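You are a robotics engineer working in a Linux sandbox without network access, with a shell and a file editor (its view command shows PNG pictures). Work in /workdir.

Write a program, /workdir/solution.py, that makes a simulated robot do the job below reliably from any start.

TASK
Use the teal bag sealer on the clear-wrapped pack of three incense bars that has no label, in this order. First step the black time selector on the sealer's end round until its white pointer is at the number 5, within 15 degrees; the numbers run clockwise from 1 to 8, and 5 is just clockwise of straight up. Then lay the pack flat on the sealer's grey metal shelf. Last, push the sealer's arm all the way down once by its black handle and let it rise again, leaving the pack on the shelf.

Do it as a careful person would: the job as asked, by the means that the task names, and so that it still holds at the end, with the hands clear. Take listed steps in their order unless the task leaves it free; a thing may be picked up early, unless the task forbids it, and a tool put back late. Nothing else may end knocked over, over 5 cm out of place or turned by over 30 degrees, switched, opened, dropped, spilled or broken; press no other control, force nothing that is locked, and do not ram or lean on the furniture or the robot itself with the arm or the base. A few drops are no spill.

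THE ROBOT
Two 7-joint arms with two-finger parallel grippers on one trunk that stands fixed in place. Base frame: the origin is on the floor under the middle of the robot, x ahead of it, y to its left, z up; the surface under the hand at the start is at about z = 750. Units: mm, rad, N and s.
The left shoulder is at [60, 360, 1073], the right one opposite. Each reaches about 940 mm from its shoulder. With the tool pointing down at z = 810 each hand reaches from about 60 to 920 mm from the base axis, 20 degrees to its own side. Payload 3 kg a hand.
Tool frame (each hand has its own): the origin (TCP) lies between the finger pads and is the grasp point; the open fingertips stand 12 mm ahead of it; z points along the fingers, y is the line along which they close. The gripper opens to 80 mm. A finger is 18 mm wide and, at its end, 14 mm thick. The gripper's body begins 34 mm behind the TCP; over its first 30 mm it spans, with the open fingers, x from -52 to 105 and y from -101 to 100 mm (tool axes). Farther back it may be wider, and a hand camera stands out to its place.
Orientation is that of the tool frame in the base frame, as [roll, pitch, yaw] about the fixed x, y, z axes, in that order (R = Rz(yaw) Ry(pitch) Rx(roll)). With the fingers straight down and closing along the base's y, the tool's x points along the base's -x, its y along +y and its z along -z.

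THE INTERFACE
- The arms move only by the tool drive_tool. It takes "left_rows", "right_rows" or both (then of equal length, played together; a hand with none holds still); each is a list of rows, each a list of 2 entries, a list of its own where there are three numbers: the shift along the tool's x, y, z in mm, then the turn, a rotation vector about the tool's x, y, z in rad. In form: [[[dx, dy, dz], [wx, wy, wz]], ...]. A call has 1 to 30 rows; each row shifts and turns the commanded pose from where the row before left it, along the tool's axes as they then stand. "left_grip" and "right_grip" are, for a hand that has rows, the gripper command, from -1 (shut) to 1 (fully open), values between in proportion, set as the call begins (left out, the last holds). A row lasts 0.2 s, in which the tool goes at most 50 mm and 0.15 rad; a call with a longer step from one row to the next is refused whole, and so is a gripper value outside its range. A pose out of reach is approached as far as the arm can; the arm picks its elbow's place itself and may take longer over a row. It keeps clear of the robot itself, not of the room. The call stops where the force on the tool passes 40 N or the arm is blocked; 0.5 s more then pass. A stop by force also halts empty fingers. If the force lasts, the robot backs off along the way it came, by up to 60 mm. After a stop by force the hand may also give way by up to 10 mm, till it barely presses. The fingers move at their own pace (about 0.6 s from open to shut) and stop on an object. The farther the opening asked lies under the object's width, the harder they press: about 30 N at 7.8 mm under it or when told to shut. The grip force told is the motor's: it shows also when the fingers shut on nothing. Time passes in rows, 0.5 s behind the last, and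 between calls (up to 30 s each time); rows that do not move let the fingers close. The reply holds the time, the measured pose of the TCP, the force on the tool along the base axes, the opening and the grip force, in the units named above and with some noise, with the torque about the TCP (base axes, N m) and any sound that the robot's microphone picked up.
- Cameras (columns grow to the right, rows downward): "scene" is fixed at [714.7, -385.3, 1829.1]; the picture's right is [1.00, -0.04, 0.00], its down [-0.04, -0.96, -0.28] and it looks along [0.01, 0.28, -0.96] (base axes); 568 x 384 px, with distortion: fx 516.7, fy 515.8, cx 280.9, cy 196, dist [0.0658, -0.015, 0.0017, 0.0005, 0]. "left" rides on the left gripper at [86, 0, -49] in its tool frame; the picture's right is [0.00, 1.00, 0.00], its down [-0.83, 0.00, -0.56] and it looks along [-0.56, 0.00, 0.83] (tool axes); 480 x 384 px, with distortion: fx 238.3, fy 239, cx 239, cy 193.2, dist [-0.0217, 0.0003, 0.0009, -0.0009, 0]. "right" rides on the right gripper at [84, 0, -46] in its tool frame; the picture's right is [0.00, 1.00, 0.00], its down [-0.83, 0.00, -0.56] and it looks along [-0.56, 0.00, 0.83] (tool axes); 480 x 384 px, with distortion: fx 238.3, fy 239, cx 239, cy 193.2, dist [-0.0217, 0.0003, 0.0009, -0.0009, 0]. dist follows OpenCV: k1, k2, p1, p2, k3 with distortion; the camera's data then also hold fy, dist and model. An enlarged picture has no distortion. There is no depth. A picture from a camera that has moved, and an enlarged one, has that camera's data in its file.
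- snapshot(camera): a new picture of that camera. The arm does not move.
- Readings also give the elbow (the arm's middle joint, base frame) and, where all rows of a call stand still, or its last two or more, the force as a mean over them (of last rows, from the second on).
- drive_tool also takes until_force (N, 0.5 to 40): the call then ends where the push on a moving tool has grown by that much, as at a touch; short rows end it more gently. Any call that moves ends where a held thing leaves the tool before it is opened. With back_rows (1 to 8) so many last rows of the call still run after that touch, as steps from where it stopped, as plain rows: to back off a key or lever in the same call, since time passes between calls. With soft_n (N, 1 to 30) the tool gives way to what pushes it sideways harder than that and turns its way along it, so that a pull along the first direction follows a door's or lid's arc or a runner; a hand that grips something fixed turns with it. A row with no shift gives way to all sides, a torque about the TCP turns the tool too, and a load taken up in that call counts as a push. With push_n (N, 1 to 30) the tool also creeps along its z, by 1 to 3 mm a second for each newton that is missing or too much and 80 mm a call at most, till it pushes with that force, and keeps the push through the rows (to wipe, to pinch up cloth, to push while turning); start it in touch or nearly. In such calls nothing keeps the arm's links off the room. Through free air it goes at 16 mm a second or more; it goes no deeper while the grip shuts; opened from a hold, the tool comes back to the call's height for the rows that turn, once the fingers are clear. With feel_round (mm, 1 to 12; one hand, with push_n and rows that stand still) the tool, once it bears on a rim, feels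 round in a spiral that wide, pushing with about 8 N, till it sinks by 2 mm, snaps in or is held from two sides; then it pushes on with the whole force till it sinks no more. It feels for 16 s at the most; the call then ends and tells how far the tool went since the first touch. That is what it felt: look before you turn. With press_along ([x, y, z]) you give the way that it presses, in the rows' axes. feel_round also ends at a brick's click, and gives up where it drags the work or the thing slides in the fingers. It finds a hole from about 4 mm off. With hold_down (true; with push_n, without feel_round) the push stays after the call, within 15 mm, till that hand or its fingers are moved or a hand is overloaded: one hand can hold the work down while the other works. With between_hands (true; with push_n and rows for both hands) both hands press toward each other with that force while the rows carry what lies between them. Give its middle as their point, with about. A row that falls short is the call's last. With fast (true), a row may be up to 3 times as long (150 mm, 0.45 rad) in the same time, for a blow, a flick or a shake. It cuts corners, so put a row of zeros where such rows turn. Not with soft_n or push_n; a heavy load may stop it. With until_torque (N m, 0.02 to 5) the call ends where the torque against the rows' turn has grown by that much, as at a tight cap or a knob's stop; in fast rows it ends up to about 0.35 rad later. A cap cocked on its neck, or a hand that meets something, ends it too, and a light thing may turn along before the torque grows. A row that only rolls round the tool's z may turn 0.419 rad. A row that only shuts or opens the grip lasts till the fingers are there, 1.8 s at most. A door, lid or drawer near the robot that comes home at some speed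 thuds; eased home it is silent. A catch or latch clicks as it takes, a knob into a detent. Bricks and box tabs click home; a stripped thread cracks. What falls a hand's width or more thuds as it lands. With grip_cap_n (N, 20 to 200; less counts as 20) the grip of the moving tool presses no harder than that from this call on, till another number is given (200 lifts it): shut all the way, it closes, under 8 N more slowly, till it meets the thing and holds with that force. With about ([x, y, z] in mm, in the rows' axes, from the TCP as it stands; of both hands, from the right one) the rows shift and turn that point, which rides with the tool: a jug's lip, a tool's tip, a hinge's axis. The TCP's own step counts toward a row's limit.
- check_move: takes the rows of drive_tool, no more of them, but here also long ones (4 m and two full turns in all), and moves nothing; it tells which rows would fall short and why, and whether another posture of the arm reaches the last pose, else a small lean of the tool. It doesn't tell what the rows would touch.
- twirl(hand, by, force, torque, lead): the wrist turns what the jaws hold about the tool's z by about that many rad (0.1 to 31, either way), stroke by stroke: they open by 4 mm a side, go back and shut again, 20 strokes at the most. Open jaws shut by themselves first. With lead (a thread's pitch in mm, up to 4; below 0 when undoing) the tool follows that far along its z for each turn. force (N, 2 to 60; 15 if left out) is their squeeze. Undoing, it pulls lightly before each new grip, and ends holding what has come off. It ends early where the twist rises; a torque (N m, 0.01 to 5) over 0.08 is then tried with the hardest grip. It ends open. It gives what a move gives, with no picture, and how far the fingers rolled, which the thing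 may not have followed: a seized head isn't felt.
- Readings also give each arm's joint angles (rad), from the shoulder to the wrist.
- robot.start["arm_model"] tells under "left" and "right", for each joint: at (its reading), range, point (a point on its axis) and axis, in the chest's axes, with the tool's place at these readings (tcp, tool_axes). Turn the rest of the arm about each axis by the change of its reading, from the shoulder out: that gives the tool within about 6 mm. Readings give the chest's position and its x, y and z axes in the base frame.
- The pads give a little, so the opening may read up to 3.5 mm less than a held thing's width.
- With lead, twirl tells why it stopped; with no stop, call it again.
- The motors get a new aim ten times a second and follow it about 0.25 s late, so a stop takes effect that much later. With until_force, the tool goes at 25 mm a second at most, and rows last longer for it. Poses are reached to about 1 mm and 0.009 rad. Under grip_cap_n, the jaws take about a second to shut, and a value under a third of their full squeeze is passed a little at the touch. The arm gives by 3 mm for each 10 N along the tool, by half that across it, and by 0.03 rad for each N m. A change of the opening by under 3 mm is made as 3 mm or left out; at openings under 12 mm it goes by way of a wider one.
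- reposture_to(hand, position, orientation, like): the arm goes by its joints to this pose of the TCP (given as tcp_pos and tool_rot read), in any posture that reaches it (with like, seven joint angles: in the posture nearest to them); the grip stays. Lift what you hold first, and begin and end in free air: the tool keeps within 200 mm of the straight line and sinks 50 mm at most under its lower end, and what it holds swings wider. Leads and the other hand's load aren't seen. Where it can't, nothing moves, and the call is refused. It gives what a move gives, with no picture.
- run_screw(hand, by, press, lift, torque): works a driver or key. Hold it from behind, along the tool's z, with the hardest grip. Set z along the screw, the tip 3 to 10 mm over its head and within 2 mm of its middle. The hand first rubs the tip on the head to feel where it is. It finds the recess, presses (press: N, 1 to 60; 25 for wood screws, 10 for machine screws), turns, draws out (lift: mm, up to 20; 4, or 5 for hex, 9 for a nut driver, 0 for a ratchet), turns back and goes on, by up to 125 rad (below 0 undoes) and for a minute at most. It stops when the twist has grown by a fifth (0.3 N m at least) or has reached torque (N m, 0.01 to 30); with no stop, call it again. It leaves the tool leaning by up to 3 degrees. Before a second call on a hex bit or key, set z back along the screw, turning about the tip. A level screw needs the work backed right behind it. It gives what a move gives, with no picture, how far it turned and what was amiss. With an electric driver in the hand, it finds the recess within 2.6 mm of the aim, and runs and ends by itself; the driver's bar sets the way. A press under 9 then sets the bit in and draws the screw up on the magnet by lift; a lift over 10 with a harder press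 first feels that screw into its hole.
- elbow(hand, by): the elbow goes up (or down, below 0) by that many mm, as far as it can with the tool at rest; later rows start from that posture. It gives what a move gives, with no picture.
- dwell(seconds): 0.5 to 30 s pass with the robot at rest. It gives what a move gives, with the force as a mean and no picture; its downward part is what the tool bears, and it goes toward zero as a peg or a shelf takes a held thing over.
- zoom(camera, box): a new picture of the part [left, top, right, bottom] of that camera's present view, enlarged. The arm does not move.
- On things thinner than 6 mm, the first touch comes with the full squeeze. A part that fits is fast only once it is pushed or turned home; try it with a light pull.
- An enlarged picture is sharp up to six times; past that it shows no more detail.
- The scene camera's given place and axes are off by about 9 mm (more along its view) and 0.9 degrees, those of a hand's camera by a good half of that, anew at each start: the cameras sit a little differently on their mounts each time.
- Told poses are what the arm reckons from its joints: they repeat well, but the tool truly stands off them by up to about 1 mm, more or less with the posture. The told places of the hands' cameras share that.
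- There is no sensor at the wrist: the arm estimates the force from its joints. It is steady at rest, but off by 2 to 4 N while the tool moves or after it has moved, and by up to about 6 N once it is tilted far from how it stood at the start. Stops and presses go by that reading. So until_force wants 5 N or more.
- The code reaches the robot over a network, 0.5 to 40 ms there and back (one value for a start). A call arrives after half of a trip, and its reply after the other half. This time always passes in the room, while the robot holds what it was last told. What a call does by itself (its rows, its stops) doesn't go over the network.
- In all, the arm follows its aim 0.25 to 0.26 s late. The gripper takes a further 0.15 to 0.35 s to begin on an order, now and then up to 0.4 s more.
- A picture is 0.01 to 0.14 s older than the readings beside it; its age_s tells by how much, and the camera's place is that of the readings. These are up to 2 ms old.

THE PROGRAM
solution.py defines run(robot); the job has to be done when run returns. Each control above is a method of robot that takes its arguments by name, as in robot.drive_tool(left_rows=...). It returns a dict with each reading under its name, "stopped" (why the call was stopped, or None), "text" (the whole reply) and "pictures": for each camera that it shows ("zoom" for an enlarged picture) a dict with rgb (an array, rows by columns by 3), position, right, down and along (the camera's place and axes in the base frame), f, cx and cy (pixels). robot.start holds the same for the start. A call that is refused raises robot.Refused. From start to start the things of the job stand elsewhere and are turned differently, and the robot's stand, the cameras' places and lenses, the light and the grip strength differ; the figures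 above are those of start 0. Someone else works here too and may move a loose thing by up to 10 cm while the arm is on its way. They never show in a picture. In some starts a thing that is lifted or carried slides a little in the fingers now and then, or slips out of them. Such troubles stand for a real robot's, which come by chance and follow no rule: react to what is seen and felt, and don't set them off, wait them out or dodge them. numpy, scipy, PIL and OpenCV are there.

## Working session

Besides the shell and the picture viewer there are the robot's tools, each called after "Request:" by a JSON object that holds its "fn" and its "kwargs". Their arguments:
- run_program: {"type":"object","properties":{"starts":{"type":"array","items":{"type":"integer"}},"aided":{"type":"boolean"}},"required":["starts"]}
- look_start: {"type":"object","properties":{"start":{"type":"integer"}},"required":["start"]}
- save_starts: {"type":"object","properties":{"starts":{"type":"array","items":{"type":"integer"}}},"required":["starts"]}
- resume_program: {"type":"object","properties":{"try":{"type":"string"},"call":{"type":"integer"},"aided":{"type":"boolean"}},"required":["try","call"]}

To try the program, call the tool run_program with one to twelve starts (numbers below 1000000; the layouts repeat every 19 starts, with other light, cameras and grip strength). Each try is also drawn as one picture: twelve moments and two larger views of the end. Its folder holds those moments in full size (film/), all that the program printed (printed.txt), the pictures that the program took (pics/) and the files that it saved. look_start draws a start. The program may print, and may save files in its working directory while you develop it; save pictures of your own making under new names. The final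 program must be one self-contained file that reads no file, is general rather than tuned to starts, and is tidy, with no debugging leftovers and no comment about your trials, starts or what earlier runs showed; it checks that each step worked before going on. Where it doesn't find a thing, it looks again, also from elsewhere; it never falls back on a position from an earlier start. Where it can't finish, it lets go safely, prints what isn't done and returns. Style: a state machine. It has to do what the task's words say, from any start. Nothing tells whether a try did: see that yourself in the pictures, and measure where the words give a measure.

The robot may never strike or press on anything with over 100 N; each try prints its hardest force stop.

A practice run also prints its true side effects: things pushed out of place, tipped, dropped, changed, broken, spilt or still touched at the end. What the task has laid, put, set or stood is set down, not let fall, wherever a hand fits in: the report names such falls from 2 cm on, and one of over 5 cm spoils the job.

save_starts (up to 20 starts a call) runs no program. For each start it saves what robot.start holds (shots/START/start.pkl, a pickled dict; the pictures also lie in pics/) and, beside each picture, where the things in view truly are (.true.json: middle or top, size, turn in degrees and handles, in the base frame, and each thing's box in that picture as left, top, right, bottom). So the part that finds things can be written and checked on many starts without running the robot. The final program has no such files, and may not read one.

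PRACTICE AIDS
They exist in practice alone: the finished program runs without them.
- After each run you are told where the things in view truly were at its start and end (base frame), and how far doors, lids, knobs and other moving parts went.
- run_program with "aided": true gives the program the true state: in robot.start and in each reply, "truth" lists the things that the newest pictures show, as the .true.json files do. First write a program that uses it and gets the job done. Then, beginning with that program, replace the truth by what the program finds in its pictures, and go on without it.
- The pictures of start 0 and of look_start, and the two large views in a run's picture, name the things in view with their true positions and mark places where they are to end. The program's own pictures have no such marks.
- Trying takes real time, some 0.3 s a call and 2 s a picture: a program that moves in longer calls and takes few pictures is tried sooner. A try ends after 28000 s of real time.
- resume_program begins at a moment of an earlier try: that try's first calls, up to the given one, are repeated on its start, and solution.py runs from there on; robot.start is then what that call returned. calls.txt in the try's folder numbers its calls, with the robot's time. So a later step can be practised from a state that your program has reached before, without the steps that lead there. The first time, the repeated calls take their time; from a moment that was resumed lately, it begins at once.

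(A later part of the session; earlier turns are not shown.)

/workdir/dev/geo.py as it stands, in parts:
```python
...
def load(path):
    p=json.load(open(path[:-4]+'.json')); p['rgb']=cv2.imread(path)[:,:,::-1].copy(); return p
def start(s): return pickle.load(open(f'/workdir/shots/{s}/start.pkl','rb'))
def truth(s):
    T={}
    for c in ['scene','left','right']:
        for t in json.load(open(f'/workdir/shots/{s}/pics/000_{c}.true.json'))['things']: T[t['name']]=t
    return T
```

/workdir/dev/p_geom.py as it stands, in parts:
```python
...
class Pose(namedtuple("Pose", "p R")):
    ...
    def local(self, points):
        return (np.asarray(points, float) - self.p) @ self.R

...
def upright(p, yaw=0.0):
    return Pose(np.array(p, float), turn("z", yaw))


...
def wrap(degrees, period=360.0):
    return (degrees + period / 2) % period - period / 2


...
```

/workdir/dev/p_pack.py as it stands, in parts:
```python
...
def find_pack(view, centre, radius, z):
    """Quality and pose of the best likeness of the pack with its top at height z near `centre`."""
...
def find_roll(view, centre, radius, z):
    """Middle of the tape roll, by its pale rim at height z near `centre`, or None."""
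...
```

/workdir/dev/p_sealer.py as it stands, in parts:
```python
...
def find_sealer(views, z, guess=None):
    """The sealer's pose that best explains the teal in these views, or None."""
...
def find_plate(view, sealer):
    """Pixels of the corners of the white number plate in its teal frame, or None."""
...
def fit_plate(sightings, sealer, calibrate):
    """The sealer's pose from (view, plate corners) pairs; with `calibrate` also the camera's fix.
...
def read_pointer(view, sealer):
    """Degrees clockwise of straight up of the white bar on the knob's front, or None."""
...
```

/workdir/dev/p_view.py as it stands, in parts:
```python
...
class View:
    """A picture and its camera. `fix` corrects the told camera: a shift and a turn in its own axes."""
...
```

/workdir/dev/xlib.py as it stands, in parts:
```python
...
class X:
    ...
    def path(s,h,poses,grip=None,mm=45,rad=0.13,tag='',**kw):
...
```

```bash
cd /workdir; cat dev/p_sealer.py dev/p_pack.py
```

```text
# ---------------------------------------------------------------- seeing the sealer

TEAL, STRIP = 1, 2


def draw_sealer(view, sealer):
    """The picture's pixels that the teal parts and the orange sealing strip would cover."""
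    arm = sealer * arm_frame()
    parts = [(sealer, BODY, TEAL)]
    if sealer.local(view.eye.p)[0] < 0:
        parts.append((sealer, ((0, 0), (-33, 33), (-23, 23)), 0))
    parts += [(sealer, SHELF[:2] + ((DECK, DECK),), 0),
              (sealer, ((25, 245), (-22, 22), (DECK, DECK)), 0),
              (sealer, ((25, 245), (-15, 15), (DECK, DECK + 1)), STRIP),
              (sealer, HINGE_BLOCK, TEAL)]
    top = [(arm, ARM_BAR, TEAL), (arm, HANDLE, 0)]
    parts += top if arm.local(view.eye.p)[2] > HANDLE[2][0] else top[::-1]
    points = np.array([frame.at(corners(*box)) for frame, box, _ in parts])
    labels = np.zeros(view.size[::-1], np.uint8)
    for outline, (_, _, label) in zip(np.round(view.project(points) * 16).astype(np.int32), parts):
        cv2.fillConvexPoly(labels, cv2.convexHull(outline), label, cv2.LINE_8, 4)
    return labels


def sealer_colours(view):
    """How teal and how orange each pixel is, against the tint of the picture's bright parts."""
    pale = (view.bright > np.percentile(view.bright, 70)) & (view.rgb.max(-1) < 250)
    green, blue = (blur(c, 0.7) - (np.median(c[pale]) if pale.any() else 0) for c in (view.green, view.blue))
    teal = ramp(green, 0.13, 0.25) * ramp(np.abs(blue - 0.06), 0.25, 0.15)
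    return teal.astype(np.float32), ramp(-blue, 0.12, 0.28).astype(np.float32)


def find_sealer(views, z, guess=None):
    """The sealer's pose that best explains the teal in these views, or None."""
    seen = [(view, *sealer_colours(view)) for view in views]
    seen = [(view, teal, orange, teal.sum()) for view, teal, orange in seen if teal.sum() > 150]
    if not seen:
        return None

    def pose(x):
        return upright([x[0], x[1], z], x[2]) * upright([-160, 0, 0])

    def overlaps(x):
        for view, teal, orange, teal_area in seen:
            labels = draw_sealer(view, pose(x))
            body, strip = (cv2.compare(labels, label, cv2.CMP_EQ) for label in (TEAL, STRIP))
            body_area, strip_area = cv2.countNonZero(body), cv2.countNonZero(strip)
            hit = cv2.mean(teal, body)[0] * body_area + cv2.mean(orange, strip)[0] * strip_area
            yield 2 * hit / (teal_area + body_area + 2 * strip_area)

    def score(x):
        return sum(overlaps(x))

    starts = [] if guess is None else [np.r_[guess.at([160, 0, 0])[:2], guess.yaw]]
    for view, teal, _, _ in seen:
        row, col = peaks(blur(teal, 12), 1, 1)[0]
        spot = view.on_level([col, row], z + DECK)[0]
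        starts += [np.r_[spot[:2] + turn("z", yaw)[:2, 0] * along, yaw]
                   for yaw in range(0, 360, 20) for along in (-110, 0, 110)]
    rough = [climb(score, x, (24, 24, 8), 2) for x in sorted(starts, key=score)[-5:]]
    best, _ = climb(score, max(rough, key=lambda r: r[1])[0], (8, 8, 2), 5)
    return pose(best) if max(overlaps(best)) > 0.62 else None


def on_face(sealer, y, z, x=0.0):
    return sealer.at(level_points(x, y, z))


def fit_line(along, across):
    """Slope and offset of the line that most points agree with, and the share that do."""
    i, j = np.triu_indices(len(along), 3)
    slopes = (across[j] - across[i]) / (along[j] - along[i])
    offsets = across[i] - slopes * along[i]
    near = np.abs(slopes[:, None] * along + offsets[:, None] - across) < 0.35
    best = near[np.argmax(near.sum(1))]
    return np.polyfit(along[best], across[best], 1), best.mean()


def find_plate(view, sealer):
    """Pixels of the corners of the white number plate in its teal frame, or None."""
    step = 0.5
    y, z = grid(80, 65, step)
    green, _ = view.sample(view.green, on_face(sealer, y, z))
    contrast, centre, half = 0.13, None, None
    for scale in np.arange(0.84, 1.2, 0.04):
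        size = scale * PLATE_HALF
        u, v = grid(size[0] + 4, size[1] + 4, step)
        depth = np.minimum(size[0] - np.abs(u), size[1] - np.abs(v))
        frame, rim = (depth < -0.5) & (depth > -3.6), (depth > 0.5) & (depth < 5)
        kernel = (frame / frame.sum() - rim / rim.sum()).astype(np.float32)
        _, value, _, (col, row) = cv2.minMaxLoc(cv2.filter2D(green, -1, kernel))
        if value > contrast:
            contrast, centre, half = value, np.array([y[row, col], z[row, col]]), size
    if centre is None:
        return None

    edges = {}
    for axis, sign in product((0, 1), (-1, 1)):
        depth, along = grid(4, 0.85 * half[1 - axis], 0.1)
        across, along = centre[axis] + sign * (half[axis] + depth), centre[1 - axis] + along
        points = on_face(sealer, across, along) if axis == 0 else on_face(sealer, along, across)
        rgb, inside = view.sample(view.rgb, points)
        tint = cv2.GaussianBlur(rgb[..., 1:].mean(-1) - 1.5 * rgb[..., 0], (0, 0), 3, sigmaY=6)
        rise = (np.gradient(tint, axis=1) * inside)[::12]
        edges[axis, sign], share = fit_line(along[::12, 0], across[0, rise.argmax(1)])
        if share < 0.45 or inside[:, inside.shape[1] // 2].mean() < 0.6:
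            return None
    found = []
    for side, end in product((-1, 1), repeat=2):
        (a, b), (c, d) = edges[0, side], edges[1, end]
        found.append(np.linalg.solve([[1, -a], [-c, 1]], [b, d]))
    return view.project(on_face(sealer, *np.transpose(found)))


def fit_plate(sightings, sealer, calibrate):
    """The sealer's pose from (view, plate corners) pairs; with `calibrate` also the camera's fix.

    Returns the pose, the fix and the misfit in mm. Each view may be off by a little on its own.
    """
    def errors(x):
        points = upright(x[:3], x[3]).at(PLATE_CORNERS)
        fix = Pose(x[4:7], rotmat(np.radians(x[7:10])))
        for (view, pixels), slack in zip(sightings, x[10:].reshape(-1, 3)):
            told = view.eye.at((view.eye * fix).local(points + slack))
            yield (view.project(told) - pixels).ravel() * np.linalg.norm(view.eye.p - x[:3]) / view.focal[0]

    def residuals(x):
        height, spread = (TABLE_Z + AXIS_HEIGHT, 1.0) if calibrate else (sealer.p[2], 1e-3)
        lift = x[2] - height
        return np.r_[np.concatenate(list(errors(x))) / 0.08, x[10:] / 0.5, x[4:7] / (5 * spread),
                     x[7:10] / (0.5 * spread), wrap(x[3] - sealer.yaw) / 3, 3 * np.tanh(lift / 3)]

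    start = np.r_[sealer.p, sealer.yaw, np.zeros(6 + 3 * len(sightings))]
    x = least_squares(residuals, start, x_scale="jac").x
    misfit = max(np.abs(np.concatenate(list(errors(x)))).max(), np.abs(x[10:]).max() / 2)
    return upright(x[:3], x[3]), np.r_[x[4:7], np.radians(x[7:10])], misfit


def read_pointer(view, sealer):
    """Degrees clockwise of straight up of the white bar on the knob's front, or None."""
    angles = np.radians(np.arange(-180, 180))[:, None]
    radii = np.linspace(3.5, 10, 14)

    def band(offset, centre):
        y = -radii * np.sin(angles) + offset * np.cos(angles) + centre[0]
        z = radii * np.cos(angles) + offset * np.sin(angles) + centre[1]
        return view.sample(view.bright, on_face(sealer, y, z, -KNOB_LENGTH))[0]

    best, found = 0.35, None
    for centre in product(np.arange(-1.5, 1.6, 0.25), (-1.0, 0.0, 1.0)):
        bar = (band(-0.9, centre) + band(0.9, centre)) / 2
        contrast = (bar - (band(-1.9, centre) + band(1.9, centre)) / 2).mean(1)
        if contrast.max() > best:
            best, found = contrast.max(), float(np.degrees(angles[contrast.argmax(), 0]))
    return found


# ---------------------------------------------------------------- seeing the pack and the tape roll
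# The pack's frame lies in the middle of its top, with x along its bars.

def pack_outline():
    """Points round the bars' outline, their outward normals, and the side that each is on."""
    along, across = np.linspace(-66, 66, 15), np.linspace(-15, 15, 5)
    points, normals, sides = [], [], []
    for side, (axis, sign) in enumerate(product((0, 1), (-1, 1))):
        for t in (across, along)[axis]:
            point, normal = np.array([t, t, -2.0]), np.zeros(3)
            point[axis], normal[axis] = sign * BARS_HALF[axis], sign
            points.append(point)
            normals.append(normal)
            sides.append(side)
    return np.array(points), np.array(normals), np.array(sides)


OUTLINE, OUTWARD, OUTLINE_SIDE = pack_outline()


def seen_outline(view, pack):
    """The outline as this camera sees it: where a side of the bars shows, it lies lower."""
    shows = np.sum((pack.local(view.eye.p) - OUTLINE) * OUTWARD, axis=1) > 0
    return OUTLINE - 6.0 * shows[:, None] * UP


def pack_quality(view, pack):
    """How much yellower than all round it a pack at this pose is, all over."""
    u, v = grid(BARS_HALF[0] - 6, 15, 3)
    bars, inside = view.sample(view.yellow, pack.at(level_points(u, v, -1.0)))
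    if inside.mean() < 0.75:
        return 0.0
    cells = cv2.blur(bars, (5, 3))[inside]
    ring = seen_outline(view, pack)[:, None] + OUTWARD[:, None] * np.arange(6, 12)[:, None]
    around, shown = view.sample(view.yellow, pack.at(ring))
    sides = [np.median(around[on]) for on in (shown & (OUTLINE_SIDE == s)[:, None] for s in range(4)) if on.any()]
    return np.percentile(cells, 12) - max(sides) if len(sides) > 2 else 0.0


def fit_pack(views, pack, free=False):
    """Move the pack's pose onto the edges in these views. If `free`, height and tilt may change too."""
    depths = np.arange(-14, 14.1, 0.5)
    start, x = pack, np.zeros(6)

    def pose(x):
        return start * Pose(x[:3], rotmat(np.radians(x[3:])))

    def residuals(x):
        pack, misses = pose(x), []
        for eye, edge, outline, normal in edges:
            eye, edge = pack.local(eye), pack.local(edge)
            hit = eye + (edge - eye) * ((outline[:, 2] - eye[2]) / (edge[:, 2] - eye[2]))[:, None]
            misses.append(np.sum((hit - outline) * normal, axis=1))
        return np.r_[np.concatenate(misses), x / ((40, 40, 15, 8, 12, 30) if free else (40, 40, .01, .01, .01, 30))]

    for reach in (12, 7, 4):
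        edges = []
        for view in views:
            outline = seen_outline(view, pack)
            rays = outline[:, None] + OUTWARD[:, None] * depths[:, None]
            beside = np.cross(UP, OUTWARD)[:, None]
            samples = [view.sample(view.yellow, pack.at(rays + beside * t)) for t in (-3, -1.5, 0, 1.5, 3)]
            profile = cv2.GaussianBlur(np.mean([s[0] for s in samples], axis=0), (0, 0), 3, sigmaY=0.01)
            fall = -np.gradient(profile, axis=1) * samples[2][1] * (np.abs(depths) <= reach)
            clear = fall.max(1) > max(0.35 * np.median(fall.max(1)), 1e-3)
            edge = pack.at(rays[np.arange(len(rays)), fall.argmax(1)])
            edges.append((view.eye.p, edge[clear], outline[clear], OUTWARD[clear]))
        x = least_squares(residuals, x, loss="soft_l1", x_scale="jac").x
        pack = pose(x)
    return pack


def find_pack(view, centre, radius, z):
    """Quality and pose of the best likeness of the pack with its top at height z near `centre`."""
    step = 3.0
    u, v = grid(radius + 100, radius + 100, step)
    yellow, inside = view.sample(view.yellow, level_points(u + centre[0], v + centre[1], z))
    yellow = np.where(inside, yellow, np.median(view.yellow)).astype(np.float32)
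    a, b = grid(93, 93, step)
    yaws, scores = np.arange(0, 180, 6), []
    for yaw in yaws:
        local = upright([0, 0, 0], yaw).local(level_points(a, b, 0.0))
        depth = np.min(BARS_HALF - np.abs(local[..., :2]), axis=-1)
        bars, ring = depth > 1, (depth < -2) & (depth > -14)
        scores.append(cv2.filter2D(yellow, -1, (bars / bars.sum() - ring / ring.sum()).astype(np.float32)))
    score = np.where(inside & (np.hypot(u, v) <= radius), np.max(scores, axis=0), -1).astype(np.float32)
    best = (0.0, None)
    for row, col in peaks(score, 7, 14):
        if score[row, col] > 0.04:
            yaw = yaws[np.argmax([s[row, col] for s in scores])]
            pack = fit_pack([view], upright([u[row, col] + centre[0], v[row, col] + centre[1], z], yaw))
            best = max(best, (pack_quality(view, pack), pack), key=lambda found: found[0])
    return best


def find_roll(view, centre, radius, z):
    """Middle of the tape roll, by its pale rim at height z near `centre`, or None."""
    step = 2.0
    u, v = grid(radius + 60, radius + 60, step)
    bright, inside = view.sample(view.bright, level_points(u + centre[0], v + centre[1], z))
    a, b = grid(56, 56, step)
    r, sector = np.hypot(a, b), (np.arctan2(b, a) / (2 * np.pi) * 12 % 12).astype(int)
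    contrasts = []
    for k in range(12):
        rim, hole, outside = (cv2.filter2D(bright, -1, (band / band.sum()).astype(np.float32))
                              for band in ((sector == k) & (r > lo) & (r < hi)
                                           for lo, hi in ((40.5, 46), (31, 36), (50, 55))))
        contrasts.append(np.minimum(rim - hole, rim - outside))
    score = (np.sort(contrasts, axis=0)[4] * inside).astype(np.float32)
    row, col = peaks(score, 1, 1)[0]
    return np.array([u[row, col] + centre[0], v[row, col] + centre[1]]) if score[row, col] > 0.2 else None
```

```bash
cd /workdir; cat solution.py; cat dev/kin.py dev/geo.py dev/t6.py
```

```text
import numpy as np, cv2, pickle
from scipy.spatial.transform import Rotation as Rot
np.set_printoptions(precision=1,suppress=True)
class X:
    def __init__(s,robot):
        s.r=robot; s.last=robot.start; s.cmd={h:s.pose(h) for h in ('left','right')}; s.truth={t['name']:t for t in robot.start.get('truth',[])}; s.pics=[]
    def pose(s,h):
        return np.array(s.last[h+'_tcp_pos'],float), Rot.from_euler('xyz',s.last[h+'_tool_rot']).as_matrix()
    def rows(s,frm,P,R,mm=45,rad=0.13):
        p0,R0=frm
        w=Rot.from_matrix(R0.T@R).as_rotvec()
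        n=max(1,int(np.ceil(max(np.linalg.norm(P-p0)/mm,np.linalg.norm(w)/rad))))
        return [[((R0@Rot.from_rotvec(w*i/n).as_matrix()).T@((P-p0)/n)).tolist(),(w/n).tolist()] for i in range(n)]
    def drive(s,h,rows,grip=None,**kw):
        a={h+'_rows':rows}
        if grip is not None: a[h+'_grip']=grip
        s.last=s.r.drive_tool(**a,**kw); return s.last
    def path(s,h,poses,grip=None,mm=45,rad=0.13,tag='',**kw):
        rows=[];frm=s.cmd[h]
        for P,R in poses:
            P=np.array(P,float); rows+=s.rows(frm,P,R,mm,rad); frm=(P,R)
        for i in range(0,len(rows),30):
            s.drive(h,rows[i:i+30],grip,**kw)
            if s.last['stopped']: break
        s.cmd[h]=s.pose(h) if s.last['stopped'] else frm
        s.say(h,*frm,tag=tag)
        return s.last
    def move(s,h,P,R,**kw): return s.path(h,[(P,R)],**kw)
    def grip(s,h,g,**kw):
        s.drive(h,[[[0,0,0],[0,0,0]]],g,**kw); s.say(h,*s.cmd[h],tag='grip')
    def say(s,h,P=None,R=None,tag=''):
        p,Rm=s.pose(h);L=s.last
        print(f"{tag} t={L['time']} {h[0]}",p,'err',None if P is None else p-P,None if R is None else round(Rot.from_matrix(Rm@R.T).magnitude(),3),'F',L[h+'_wrist_force'],'w',L[h+'_gripper_width'],L[h+'_finger_force'],'el',np.round(L[h+'_elbow']),'q',np.round(L[h+'_joint angles'],2).tolist(),L['stopped'] or '',[l for l in L['text'].split('\n') if not l.startswith(('left','right','chest','time','stops so far'))] or '')
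    def note(s,r,tag):
        for t in r.get('truth') or []: s.truth[t['name']]=t
        p=list(r['pictures'].values())[0]; s.pics.append((tag,p,dict(s.truth))); return p
    def snap(s,c,tag=''): return s.note(s.r.snapshot(camera=c),tag)
    def zoom(s,c,box,tag=''): return s.note(s.r.zoom(camera=c,box=[int(b) for b in box]),tag)
def frame(z,x):
    z=np.array(z,float);z/=np.linalg.norm(z);x=np.array(x,float);x=x-z*(x@z);x/=np.linalg.norm(x)
    return np.c_[x,np.cross(z,x),z]
def rot(a,d): return Rot.from_euler(a,d,degrees=True).as_matrix()
def pitched(p,yaw=0):
    p=np.radians(p)
    return rot('z',yaw)@frame([np.cos(p),0,-np.sin(p)],[-np.sin(p),0,-np.cos(p)])
def proj(p,P):
    P=np.atleast_2d(np.asarray(P,float)); c=(P-np.array(p['position']))@np.array([p['right'],p['down'],p['along']]).T
    K=np.array([[p['f'],0,p['cx']],[0,p.get('fy',p['f']),p['cy']],[0,0,1.]])
    uv,_=cv2.projectPoints(c,np.zeros(3),np.zeros(3),K,np.array(p.get('dist',[0]*5),float)); return uv.reshape(-1,2)
def zoom_at(x,c,P,w,tag=''):
    p=x.snap(c,tag); u,v=proj(p,P)[0]; H,W=p['rgb'].shape[:2]; h=w*H/W
    u=np.clip(u,w/2,W-w/2);v=np.clip(v,h/2,H-h/2)
    return x.zoom(c,[u-w/2,v-h/2,u+w/2,v+h/2],tag+'z')
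def run(robot):
    x=X(robot);T=x.truth
    D=np.array(T['sealer time dial']['pivot']); ax=np.array(T['sealer time dial']['axis']); yaw=np.degrees(np.arctan2(ax[1],ax[0]))
    S=rot('z',yaw)
    h='right' if D[1]<0 else 'left'
    if h=='right': x.move('left',[450,400,1200],pitched(90),tag='park')
    P=70
    def view(t,p,yw=0,rl=0):
        M=S@rot('z',yw)@rot('x',rl); return D+M@np.array(t,float),M@pitched(p)
    x.move(h,*view([-90,0,300],85),tag='A')
    zoom_at(x,h,D+S@[110,60,40],300,'A')
    x.move(h,*view([-80,0,150],70),tag='B')
    zoom_at(x,h,D+S@[50,0,20],160,'B')
    for k,(yw,rl) in enumerate([(25,0),(-25,0),(0,12),(0,-27)]):
        x.move(h,*view([-60,0,40],P,yw,rl),tag=f'C{k}',rad=0.1)
        zoom_at(x,h,D,160,f'C{k}')
    def dial(th,back=0): return view([-17.5-back,0,2],P,0,th)
    x.move(h,*dial(-27,25),grip=0,mm=20)
    x.move(h,*dial(-27),mm=10)
    for k in range(3):
        x.grip(h,-1)
        x.path(h,[dial(a) for a in np.linspace(-27,11.6,14)[1:]],tag='turn')
        x.grip(h,0)
        zoom_at(x,h,D,240,f'D{k}'); print(x.truth['sealer time dial']['now'],x.truth['sealer time dial']['pivot'])
        if k<2: x.path(h,[dial(a,4) for a in np.linspace(11.6,-27,11)]+[dial(-27)],tag='back')
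    x.move(h,*view([-60,0,40],P),tag='E',rad=0.1)
    zoom_at(x,h,D,160,'E')
    x.move(h,*view([-90,0,260],85),tag='F',grip=1)
    pk=T['unlabelled incense pack']; c=np.array(pk['centre']); print('pack',c,pk['yaw'])
    far=np.array([1000,0,760.])
    for rows in (x.rows(x.cmd[h],c+[0,0,60],pitched(80),1e4,9), x.rows(x.cmd[h],far,pitched(90),1e4,9), x.rows(x.cmd[h],c+[0,0,60],pitched(80,-150),1e4,9)):
        r=robot.check_move(**{h+'_rows':rows}); print({k:v for k,v in r.items() if k!='truth'})
    for dz,back in ((300,60),(200,30),(120,20),(70,20)):
        sh=np.array([60,360 if h=='left' else -360]); d=c[:2]-sh; a=np.degrees(np.arctan2(d[1],d[0]))
        R=pitched(80,a)
        x.move(h,c+[0,0,dz]-rot('z',a)@[back,0,0],R,tag=f'P{dz}')
        x.snap(h,f'P{dz}'); pk=x.truth['unlabelled incense pack']; print('pack',pk['centre'],pk['yaw'],'tape',x.truth.get('packing tape roll',{}).get('centre'))
    pickle.dump(x.pics,open('pics.pkl','wb'))
from geo import *
from xlib import rot,pitched
np.set_printoptions(precision=2,suppress=True,linewidth=200)
class Kin:
    def __init__(s,st,h):
        m=st['arm_model'][h]; c=np.array(st['chest position']); 
        s.at=np.array(m['at']);s.lo,s.hi=np.array(m['range']).T;s.pt=np.array(m['point'])+c;s.ax=np.array(m['axis']);s.ax/=np.linalg.norm(s.ax,axis=1)[:,None]
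        s.tcp=np.array(m['tcp'])+c;s.R=np.array(m['tool_axes']).T
    def fk(s,q):
        Rs=Rot.from_rotvec(s.ax*(q-s.at)[:,None]).as_matrix();R=np.eye(3);t=np.zeros(3);P=[];A=[]
        for i in range(7):
            P.append(R@s.pt[i]+t);A.append(R@s.ax[i]);t=P[-1]-R@Rs[i]@s.pt[i];R=R@Rs[i]
        return R@s.tcp+t,R@s.R,np.array(P),np.array(A)
    def step(s,q,P,R,W=np.ones(7)):
        for _ in range(6):
            p,r,pts,A=s.fk(q);J=np.vstack([np.cross(A,p-pts).T/1000,A.T]);e=np.r_[(P-p)/1000,Rot.from_matrix(R@r.T).as_rotvec()]
            Jw=J*W;q=q+W*(Jw.T@np.linalg.solve(Jw@Jw.T+1e-6*np.eye(6),e));q=np.clip(q,s.lo,s.hi)
        return q
    def follow(s,q,P,R,n=25):
        p,r,_,_=s.fk(q);w=Rot.from_matrix(r.T@R).as_rotvec()
        for i in range(1,n+1): q=s.step(q,p+(P-p)*i/n,r@Rot.from_rotvec(w*i/n).as_matrix())
        return q
if __name__=='__main__':
  for sn in (9,7):
    st=start(sn);k=Kin(st,'right');q=np.array(st['right_joint angles']);D=np.array(truth(sn)['sealer time dial']['pivot'])
    def view(t,p,yw=0,rl=0):
        M=rot('z',yw)@rot('x',rl); return D+M@np.array(t,float),M@pitched(p)
    seq=[view([-90,0,300],85),view([-80,0,150],70)]+[view([-60,0,40],70,a,b) for a,b in [(25,0),(-25,0),(0,12),(0,-27)]]+[view([-42.5,0,2],70,0,-27),view([-17.5,0,2],70,0,-27),view([-17.5,0,2],70,0,11.6)]
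    for P,R in seq:
        q=k.follow(q,P,R);p,r,pts,_=k.fk(q);print(q,pts[3].round(),pts[4].round(),np.linalg.norm(p-P).round(1))
import numpy as np, cv2, json, pickle
from scipy.spatial.transform import Rotation as Rot
def K_of(p):
    return np.array([[p['f'],0,p['cx']],[0,p.get('fy',p['f']),p['cy']],[0,0,1.]])
def D_of(p): return np.array(p.get('dist',[0,0,0,0,0]),float)
def R_of(p): return np.array([p['right'],p['down'],p['along']],float)
def proj(p,P):
    P=np.atleast_2d(np.asarray(P,float)); c=(P-np.array(p['position']))@R_of(p).T
    uv,_=cv2.projectPoints(c,np.zeros(3),np.zeros(3),K_of(p),D_of(p)); return uv.reshape(-1,2)
def ray(p,uv):
    uv=np.atleast_2d(np.asarray(uv,float)); n=cv2.undistortPoints(uv.reshape(-1,1,2),K_of(p),D_of(p)).reshape(-1,2)
    return np.c_[n,np.ones(len(n))]@R_of(p)
def onz(p,uv,z):
    d=ray(p,uv); o=np.array(p['position']); return o+d*((z-o[2])/d[:,2])[:,None]
def load(path):
    p=json.load(open(path[:-4]+'.json')); p['rgb']=cv2.imread(path)[:,:,::-1].copy(); return p
def start(s): return pickle.load(open(f'/workdir/shots/{s}/start.pkl','rb'))
def truth(s):
    T={}
    for c in ['scene','left','right']:
        for t in json.load(open(f'/workdir/shots/{s}/pics/000_{c}.true.json'))['things']: T[t['name']]=t
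    return T
import pickle,time,sys
from geo import start,truth
exec(''.join(open(f'/workdir/dev/p_{n}.py').read() for n in ('head','geom','model','view','sealer','pack')))
np.set_printoptions(precision=1,suppress=True,linewidth=200)
for s in map(int,sys.argv[1:]):
    st=start(s);T=truth(s);d=T['sealer time dial'];S=upright(d['pivot'],np.degrees(np.arctan2(d['axis'][1],d['axis'][0])));pk=T['unlabelled incense pack']
    V={c:View(p) for c,p in st['pictures'].items()}
    t=time.time();f=find_sealer(list(V.values()),783);t=time.time()-t
    out=f'{s} {t:.1f}s sealer '+('None' if f is None else f'{S.local(f.p)[:2]} {wrap(f.yaw-S.yaw):.1f}')
    for c,v in V.items():
        q,p=find_pack(v,S.at([0,300,0]),450,762);r=find_roll(v,S.at([-50,350,0]),300,798)
        out+=f' | {c[0]} {q:.2f} '+('None' if p is None else f'{np.linalg.norm(p.p[:2]-pk["centre"][:2]):.0f} {wrap(p.yaw-pk["yaw"]-90,180):.0f}')+' roll '+('-' if r is None else f'{np.linalg.norm(r-S.at([-163,439,0])[:2]):.0f}')
    print(out)
```

```bash
cd /workdir; python3 -c "
import json
for t in json.load(open('shots/0/pics/000_scene.true.json'))['things']: print(t)
"; python3 - <<'E'
import sys; sys.path.insert(0,'dev')
from geo import *
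st=start(0)
print({k:v for k,v in st.items() if k not in('pictures','truth')})
for s in range(19):
    T=truth(s);d=T['sealer time dial'];pk=T['unlabelled incense pack'];st=start(s)
    print(s,d['pivot'],np.round(d['axis'],2),pk['centre'],pk['yaw'],st['left_tcp_pos'],st['right_tcp_pos'],st['chest position'])
E
```

```text
{'name': 'sealer time dial', 'centre': [742.0, -310.0, 783.0], 'handles': [[741.0, -310.0, 783.0]], 'moves': 'turns', 'axis': [1.0, 0.0, 0.0], 'pivot': [750.0, -310.0, 783.0], 'now': 38.6, 'shut_open': [0.0, 270.0], 'box': [278, 304, 287, 317]}
{'name': 'unlabelled incense pack', 'centre': [743.0, 15.0, 756.0], 'size': [49.0, 166.0, 12.0], 'yaw': 84.0, 'tilt': 0, 'foot_top_z': [750.0, 762.0], 'box': [236, 147, 313, 174]}
{'name': 'sealer shelf', 'top': [885.0, -205.0, 812.0], 'size': [260.0, 210.0], 'yaw': -90.0}
{'name': 'sealer arm', 'centre': [904.0, -310.0, 917.0], 'handles': [[843.0, -310.0, 980.0]], 'moves': 'turns', 'axis': [0.0, -1.0, 0.0], 'pivot': [1047.0, -310.0, 829.0], 'now': -0.0, 'shut_open': [0.0, 30.0], 'box': [320, 284, 454, 316]}
{'name': 'packing tape roll', 'centre': [587.0, 129.0, 774.0], 'size': [95.0, 94.0, 48.0], 'yaw': -90.0, 'tilt': 0, 'foot_top_z': [750.0, 798.0], 'box': [179, 87, 225, 137]}
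{'stopped': None, 'text': 'time: 0.0\nleft_tcp_pos: [590.7, 64.9, 1196.8]\nleft_tool_rot: [-3.141, 0.0, 3.141]\nleft_wrist_force: [0.0, 0.0, 0.0]\nleft_torque: [0.0, 0.0, 0.0]\nleft_gripper_width: 80.0\nleft_finger_force: 0.0\nleft_joint angles: [0.424, 0.147, 0.093, 1.56, -0.014, 1.436, 0.517]\nleft_elbow: [173.0, 301.1, 1374.0]\nright_tcp_pos: [453.2, -384.8, 1219.4]\nright_tool_rot: [3.14, 0.002, -3.14]\nright_wrist_force: [0.0, 0.0, 0.0]\nright_torque: [0.0, 0.0, 0.0]\nright_gripper_width: 80.0\nright_finger_force: 0.0\nright_joint angles: [0.003, -0.52, -0.052, 2.204, -0.024, 1.456, -0.04]\nright_elbow: [-26.0, -365.1, 1388.1]\nchest position: [-0.2, -0.1, 1073.2]\nchest axes: [[1.0, 0.0, 0.0], [0.0, 1.0, 0.0], [0.0, 0.0, 1.0]]', 'time': 0.0, 'left_tcp_pos': [590.7, 64.9, 1196.8], 'left_tool_rot': [-3.141, 0.0, 3.141], 'left_wrist_force': [0.0, 0.0, 0.0], 'left_torque': [0.0, 0.0, 0.0], 'left_gripper_width': 80.0, 'left_finger_force': 0.0, 'left_joint angles': [0.424, 0.147, 0.093, 1.56, -0.014, 1.436, 0.517], 'left_elbow': [173.0, 301.1, 1374.0], 'right_tcp_pos': [453.2, -384.8, 1219.4], 'right_tool_rot': [3.14, 0.002, -3.14], 'right_wrist_force': [0.0, 0.0, 0.0], 'right_torque': [0.0, 0.0, 0.0], 'right_gripper_width': 80.0, 'right_finger_force': 0.0, 'right_joint angles': [0.003, -0.52, -0.052, 2.204, -0.024, 1.456, -0.04], 'right_elbow': [-26.0, -365.1, 1388.1], 'chest position': [-0.2, -0.1, 1073.2], 'chest axes': [[1.0, 0.0, 0.0], [0.0, 1.0, 0.0], [0.0, 0.0, 1.0]], 'arm_model': {'left': {'at': [0.42342, 0.14678, 0.09215, 1.5598, -0.01361, 1.43571, 0.51609], 'range': [[-2.86234, 2.86234], [-1.72788, 1.72788], [-2.86234, 2.86234], [0.10472, 3.03687], [-2.86234, 2.86234], [-0.57596, 3.12414], [-3.64774, 2.07694]], 'point': [[60.0, 360.0, 0.0], [60.0, 360.0, 0.0],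 [102.1, 341.0, 312.6], [173.1, 300.7, 300.6], [514.2, 108.3, 330.6], [514.2, 108.3, 330.6], [590.7, 64.9, 223.7]], 'axis': [[0.0, 0.0, -1.0], [0.4109, 0.9117, 0.0], [-0.1333, 0.0601, -0.9893], [0.4921, 0.8704, -0.0134], [-0.8617, 0.4892, 0.1346], [0.4937, 0.8696, 0.0], [-0.0001, 0.0, 1.0]], 'slides': [False, False, False, False, False, False, False], 'tcp': [590.7, 64.9, 123.7], 'tool_axes': [[-1.0, 0.0003, -0.0001], [0.0003, 1.0, 0.0], [0.0001, 0.0, -1.0]]}, 'right': {'at': [0.00367, -0.52011, -0.05149, 2.2047, -0.02443, 1.45491, -0.03997], 'range': [[-2.86234, 2.86234], [-1.72788, 1.72788], [-2.86234, 2.86234], [0.10472, 3.03687], [-2.86234, 2.86234], [-0.57596, 3.12414], [-3.64774, 2.07694]], 'point': [[60.0, -360.0, 0.0], [60.0, -360.0, 0.0], [-97.1, -360.6, 274.2], [-25.5, -364.6, 315.2], [365.0, -381.6, 353.3], [365.0, -381.6, 353.3], [453.1, -384.8, 246.4]], 'axis': [[0.0, 0.0, 1.0], [-0.0036, 1.0, 0.0], [-0.497, -0.0018, 0.8677], [0.0411, 0.9988, 0.0256], [0.9927, -0.0379, -0.1141], [0.0383, 0.9993, 0.0014], [0.0017, 0.0013, -1.0]], 'slides': [False, False, False, False, False, False, False], 'tcp': [453.3, -384.7, 146.4], 'tool_axes': [[-1.0, -0.0016, -0.0017], [-0.0016, 1.0, 0.0013], [0.0017, 0.0013, -1.0]]}}}
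0 [750.0, -310.0, 783.0] [1. 0. 0.] [743.0, 15.0, 756.0] 84.0 [590.7, 64.9, 1196.8] [453.2, -384.8, 1219.4] [-0.2, -0.1, 1073.2]
1 [700.0, -310.0, 783.0] [1. 0. 0.] [721.0, 3.0, 756.0] 91.0 [471.3, 115.2, 1213.1] [491.6, -324.7, 1162.9] [0.1, -0.2, 1072.9]
2 [749.0, -310.0, 783.0] [1. 0. 0.] [700.0, 21.0, 756.0] -105.0 [539.3, 93.6, 1164.6] [534.8, -357.7, 1263.8] [0.1, -0.0, 1072.9]
3 [650.0, -310.0, 783.0] [1. 0. 0.] [585.0, 47.0, 756.0] 3.0 [607.7, 39.2, 1156.1] [517.2, -448.4, 1255.0] [-0.2, 0.0, 1073.1]
4 [600.0, -360.0, 783.0] [1. 0. 0.] [529.0, -35.0, 756.0] 98.0 [485.1, -0.5, 1212.8] [352.8, -403.3, 1235.8] [0.2, -0.2, 1073.0]
5 [550.0, -310.0, 783.0] [1. 0. 0.] [518.0, 84.0, 756.0] 152.0 [636.2, 34.6, 1195.4] [544.1, -419.5, 1195.0] [-0.2, 0.0, 1073.0]
6 [750.0, -310.0, 783.0] [1. 0. 0.] [740.0, 81.0, 756.0] 37.0 [528.7, 135.5, 1201.4] [581.6, -356.5, 1254.0] [0.0, 0.1, 1072.9]
7 [750.0, -360.0, 783.0] [1. 0. 0.] [753.0, 14.0, 756.0] 1.0 [484.1, 33.5, 1206.7] [517.2, -398.9, 1169.3] [0.2, -0.2, 1073.0]
8 [550.0, -310.0, 783.0] [1. 0. 0.] [538.0, 66.0, 756.0] 6.0 [569.4, 58.7, 1254.3] [424.0, -371.6, 1241.7] [0.1, 0.1, 1073.1]
9 [549.0, -310.0, 783.0] [1. 0. 0.] [399.0, 9.0, 756.0] -79.0 [559.2, 26.1, 1257.1] [346.3, -339.8, 1166.0] [-0.1, -0.0, 1072.9]
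10 [550.0, -310.0, 783.0] [1. 0. 0.] [466.0, 30.0, 756.0] 95.0 [514.8, 38.0, 1202.2] [520.8, -407.0, 1169.8] [0.1, 0.1, 1073.1]
11 [700.0, -360.0, 783.0] [1. 0. 0.] [669.0, -6.0, 756.0] 36.0 [554.5, 76.7, 1262.8] [398.0, -416.4, 1245.1] [0.0, 0.1, 1073.0]
12 [650.0, -310.0, 783.0] [1. 0. 0.] [597.0, 10.0, 756.0] -94.0 [522.9, 82.8, 1237.1] [532.2, -410.4, 1206.7] [-0.1, -0.1, 1073.1]
13 [700.0, -360.0, 783.0] [1. 0. 0.] [655.0, 26.0, 756.0] 4.0 [553.2, 32.1, 1264.0] [429.7, -314.4, 1174.0] [-0.1, 0.0, 1073.1]
14 [785.0, 346.0, 783.0] [0.71 0.71 0.  ] [538.0, 584.0, 756.0] -36.0 [342.1, 497.4, 1173.1] [559.9, 7.1, 1232.6] [-0.0, 0.0, 1073.0]
15 [650.0, -310.0, 783.0] [1. 0. 0.] [596.0, 79.0, 756.0] -15.0 [331.8, 46.4, 1154.9] [386.0, -360.2, 1165.0] [0.1, -0.1, 1073.1]
16 [549.0, -310.0, 783.0] [1. 0. 0.] [536.0, 32.0, 756.0] 60.0 [559.1, 36.5, 1231.8] [422.9, -332.0, 1242.4] [0.1, -0.0, 1073.1]
17 [550.0, -310.0, 783.0] [1. 0. 0.] [527.0, 74.0, 756.0] 48.0 [559.9, 5.1, 1255.0] [441.6, -371.9, 1244.1] [-0.1, -0.1, 1073.0]
18 [750.0, -360.0, 783.0] [1. 0. 0.] [652.0, -55.0, 756.0] 89.0 [599.3, 11.6, 1195.3] [541.1, -427.6, 1212.7] [0.0, 0.1, 1072.9]
```

View /workdir/start0/pics/000_scene.png

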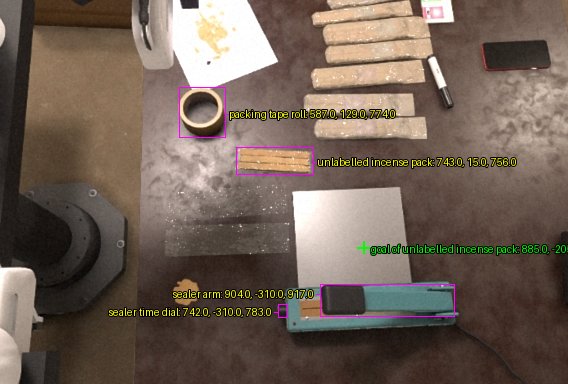

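```bash
cd /workdir/dev; cat > t7.py <<'E'
import pickle,time,sys
from geo import start,truth
exec(''.join(open(f'/workdir/dev/p_{n}.py').read() for n in ('head','geom','model','view','sealer','pack')))
np.set_printoptions(precision=2,suppress=True,linewidth=200)
for s in (9,14,7):
    P=pickle.load(open(f'/workdir/runs/006_start{s}/pics.pkl','rb')); D={t:(p,T) for t,p,T in P}
    print(s,[t for t,_,_ in P])
    T=truth(s);d=T['sealer time dial'];S=upright(d['pivot'],np.degrees(np.arctan2(d['axis'][1],d['axis'][0])))
    st=start(s);f=find_sealer([View(p) for p in st['pictures'].values()],783)
    err=lambda f:f'{S.local(f.p)} {wrap(f.yaw-S.yaw):.2f}'
    print(' start',err(f))
    t=time.time();f=find_sealer([View(D['A'][0])],783,f);print(' A',err(f),time.time()-t)
    sight=[]
    for tag in ('Bz','C0z','C1z','C2z','C3z'):
        v=View(D[tag][0]);t=time.time();px=find_plate(v,f)
        if px is None: print(tag,None);continue
        sight.append((v,px));f,fix,mis=fit_plate(sight,f,len(sight)>2);print(' ',tag,err(f),fix[:3],np.degrees(fix[3:]),f'{mis:.2f} {time.time()-t:.2f}', read_pointer(View(D[tag][0],fix),f))
    pickle.dump((tuple(f),fix),open(f'fix{s}.pkl','wb'))
    for tag in ('C3z','D0z','D1z','D2z','Ez'):
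        v=View(D[tag][0],fix);px=find_plate(v,f);now=D[tag][1]['sealer time dial']['now']-135
        if px is None: print(' ',tag,None,read_pointer(v,f),now);continue
        g,_,mis=fit_plate([(v,px)],f,False);t=time.time();print(' ',tag,err(g),f'{mis:.2f}',read_pointer(v,g),now,f'{time.time()-t:.2f}')
    for tag in ('P300','P200','P120','P70'):
        v=View(D[tag][0],fix);pk=D[tag][1]['unlabelled incense pack'];t=time.time()
        q,p=find_pack(v,np.array(pk['centre'])+[20,-30,0],150,f.p[2]-33+12)
        print(' ',tag,f'{q:.2f}',p.p-pk['centre'],f'{wrap(p.yaw-pk["yaw"]-90,180):.1f} {time.time()-t:.2f}', end=' ')
        r=find_roll(v,S.at([-50,350,0]),300,798);print('roll',None if r is None else r-S.at([-163,439,0])[:2])
E
python3 t7.py
```

```text
9 ['A', 'Az', 'B', 'Bz', 'C0', 'C0z', 'C1', 'C1z', 'C2', 'C2z', 'C3', 'C3z', 'D0', 'D0z', 'D1', 'D1z', 'D2', 'D2z', 'E', 'Ez', 'P300', 'P200', 'P120', 'P70']
 start [-0.2  -6.85  0.  ] 0.88
 A [-0.72 -5.71  0.  ] -0.25 0.4025893211364746
  Bz [-0.14 -4.33  1.85] -0.24 [ 0. -0.  0.] [-0.  0.  0.] 0.16 0.12 -99.0
  C0z [ 1.12 -4.02  1.87] -0.19 [ 0. -0. -0.] [-0.  0.  0.] 0.58 0.12 -99.0
  C1z [ 0.86 -0.66  0.14] -0.28 [ 2.97 -3.06  1.37] [-0.55  0.15  0.01] 0.11 0.14 -96.00000000000001
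  C2z [ 0.84 -0.63  0.23] -0.27 [ 2.89 -2.96  1.31] [-0.55  0.17  0.01] 0.10 0.14 -96.00000000000001
  C3z [ 0.84 -0.92  1.  ] -0.22 [ 2.49 -2.26  0.81] [-0.54  0.24 -0.01] 0.20 0.19 -97.0
  C3z [ 0.85 -1.33  0.97] -0.29 0.03 -97.0 -96.4 0.12
  D0z None -57.00000000000001 -57.5
  D1z None -18.0 -18.799999999999997
  D2z None 19.0 19.900000000000006
  Ez [ 1.06 -0.96  0.73] -0.25 0.28 20.0 19.900000000000006 0.07
  P300 0.27 [ 1.56 -0.71  7.  ] 0.1 0.16 roll [ 1. -1.]
  P200 0.27 [ 1.28 -1.21  7.  ] 0.1 0.15 roll [ 3. -1.]
  P120 0.20 [ 0.98 -0.94  7.  ] -0.1 0.16 roll [ 3. -3.]
  P70 0.14 [ 1.01 -1.9   7.  ] 0.1 0.17 roll None
14 ['A', 'Az', 'B', 'Bz', 'C0', 'C0z', 'C1', 'C1z', 'C2', 'C2z', 'C3', 'C3z', 'D0', 'D0z', 'D1', 'D1z', 'D2', 'D2z', 'E', 'Ez', 'P300', 'P200', 'P120', 'P70']
 start [-3.94  8.07  0.  ] -0.38
 A [-2.53  3.13  0.  ] -0.12 0.24435043334960938
  Bz [-2.37  3.51  0.2 ] -0.49 [-0. -0.  0.] [-0. -0. -0.] 0.19 0.08 -94.0
  C0z [-2.72  2.73  0.38] -0.49 [-0.  0.  0.] [ 0. -0. -0.] 0.38 0.08 -95.0
  C1z [-0.19  0.25  0.02] -0.00 [-2.28  0.53  1.45] [-0.08 -0.23 -0.34] 0.19 0.08 -96.00000000000001
  C2z [-0.21  0.22  0.01] -0.01 [-2.29  0.54  1.49] [-0.08 -0.24 -0.33] 0.18 0.08 -96.00000000000001
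  C3z [-0.15  0.52 -0.17] 0.07 [-2.19  0.29  1.59] [-0.09 -0.19 -0.37] 0.23 0.10 -94.0
  C3z [ 0.38  0.66 -0.08] -0.04 0.02 -96.00000000000001 -96.4 0.08
  D0z [-1.26  0.22 -0.04] -2.06 1.53 -58.00000000000001 -57.900000000000006 0.08
  D1z [-2.98  0.76  0.17] 0.27 1.06 -18.0 -19.099999999999994 0.08
  D2z [-0.12  0.3  -0.24] -0.72 0.59 19.0 19.5 0.08
  Ez [-0.12  0.56 -0.08] 0.10 0.13 19.0 19.5 0.08
  P300 0.14 [-0.38  0.77  5.83] -0.4 0.15 roll None
  P200 0.12 [-0.23  0.92  5.83] -0.1 0.16 roll None
  P120 0.09 [-0.54  0.89  5.83] 0.1 0.16 roll None
  P70 0.08 [-1.27  0.93  5.83] 0.4 0.16 roll None
7 ['A', 'Az', 'B', 'Bz', 'C0', 'C0z', 'C1', 'C1z', 'C2', 'C2z', 'C3', 'C3z', 'D0', 'D0z', 'D1', 'D1z', 'D2', 'D2z', 'E', 'Ez', 'P300', 'P200', 'P120', 'P70']
 start [-4.83  0.26  0.  ] -0.12
 A [-7.33  0.26  0.  ] -0.12 0.2540881633758545
  Bz [-6.65  1.14  0.98] 0.14 [ 0. -0.  0.] [-0.  0.  0.] 0.13 0.07 -100.0
  C0z [-6.3  -0.03  1.13] 0.20 [0. 0. 0.] [-0.  0.  0.] 0.58 0.08 -94.0
  C1z [-1.43 -1.12  0.07] -0.30 [-1.82  0.82  4.31] [-0.32 -0.04  0.29] 0.23 0.09 -97.0
  C2z [-1.42 -0.77  0.74] -0.19 [-1.92  1.42  3.81] [-0.32  0.01  0.21] 0.40 0.09 -96.00000000000001
  C3z [-1.38 -0.54  1.42] -0.06 [-2.01  1.92  3.4 ] [-0.31  0.13  0.13] 0.37 0.12 -93.0
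  C3z [-0.99 -0.72  1.63] -0.15 0.06 -96.00000000000001 -96.4 0.08
  D0z [-4.54  0.4   2.03] 0.27 1.21 -57.00000000000001 -57.400000000000006 0.09
  D1z None -18.0 -18.400000000000006
  D2z None 20.0 20.599999999999994
  Ez [-1.62 -1.49  1.62] 0.00 0.02 20.0 20.599999999999994 0.14
  P300 0.26 [-2.18 -0.84  7.42] 0.4 0.27 roll None
  P200 0.19 [-2.49 -0.12  7.42] 0.4 0.28 roll None
  P120 0.13 [-2.89 -0.52  7.42] 0.1 0.16 roll None
  P70 0.09 [-3.58 -0.59  7.42] -0.1 0.19 roll None
```

```bash
cd /workdir/dev; cat > t8.py <<'E'
import pickle,time,sys
exec(''.join(open(f'/workdir/dev/p_{n}.py').read() for n in ('head','geom','model','view','sealer','pack')))
rows=[]
for s in (9,14,7):
    P=pickle.load(open(f'/workdir/runs/006_start{s}/pics.pkl','rb')); D={t:(p,T) for t,p,T in P}
    rows.append(np.hstack([D[t][0]['rgb'] for t in ('P300','P200','P120','P70')]))
cv2.imwrite('m.png',np.vstack(rows)[...,::-1])
E
python3 t8.py
```

```text
(no output)
```

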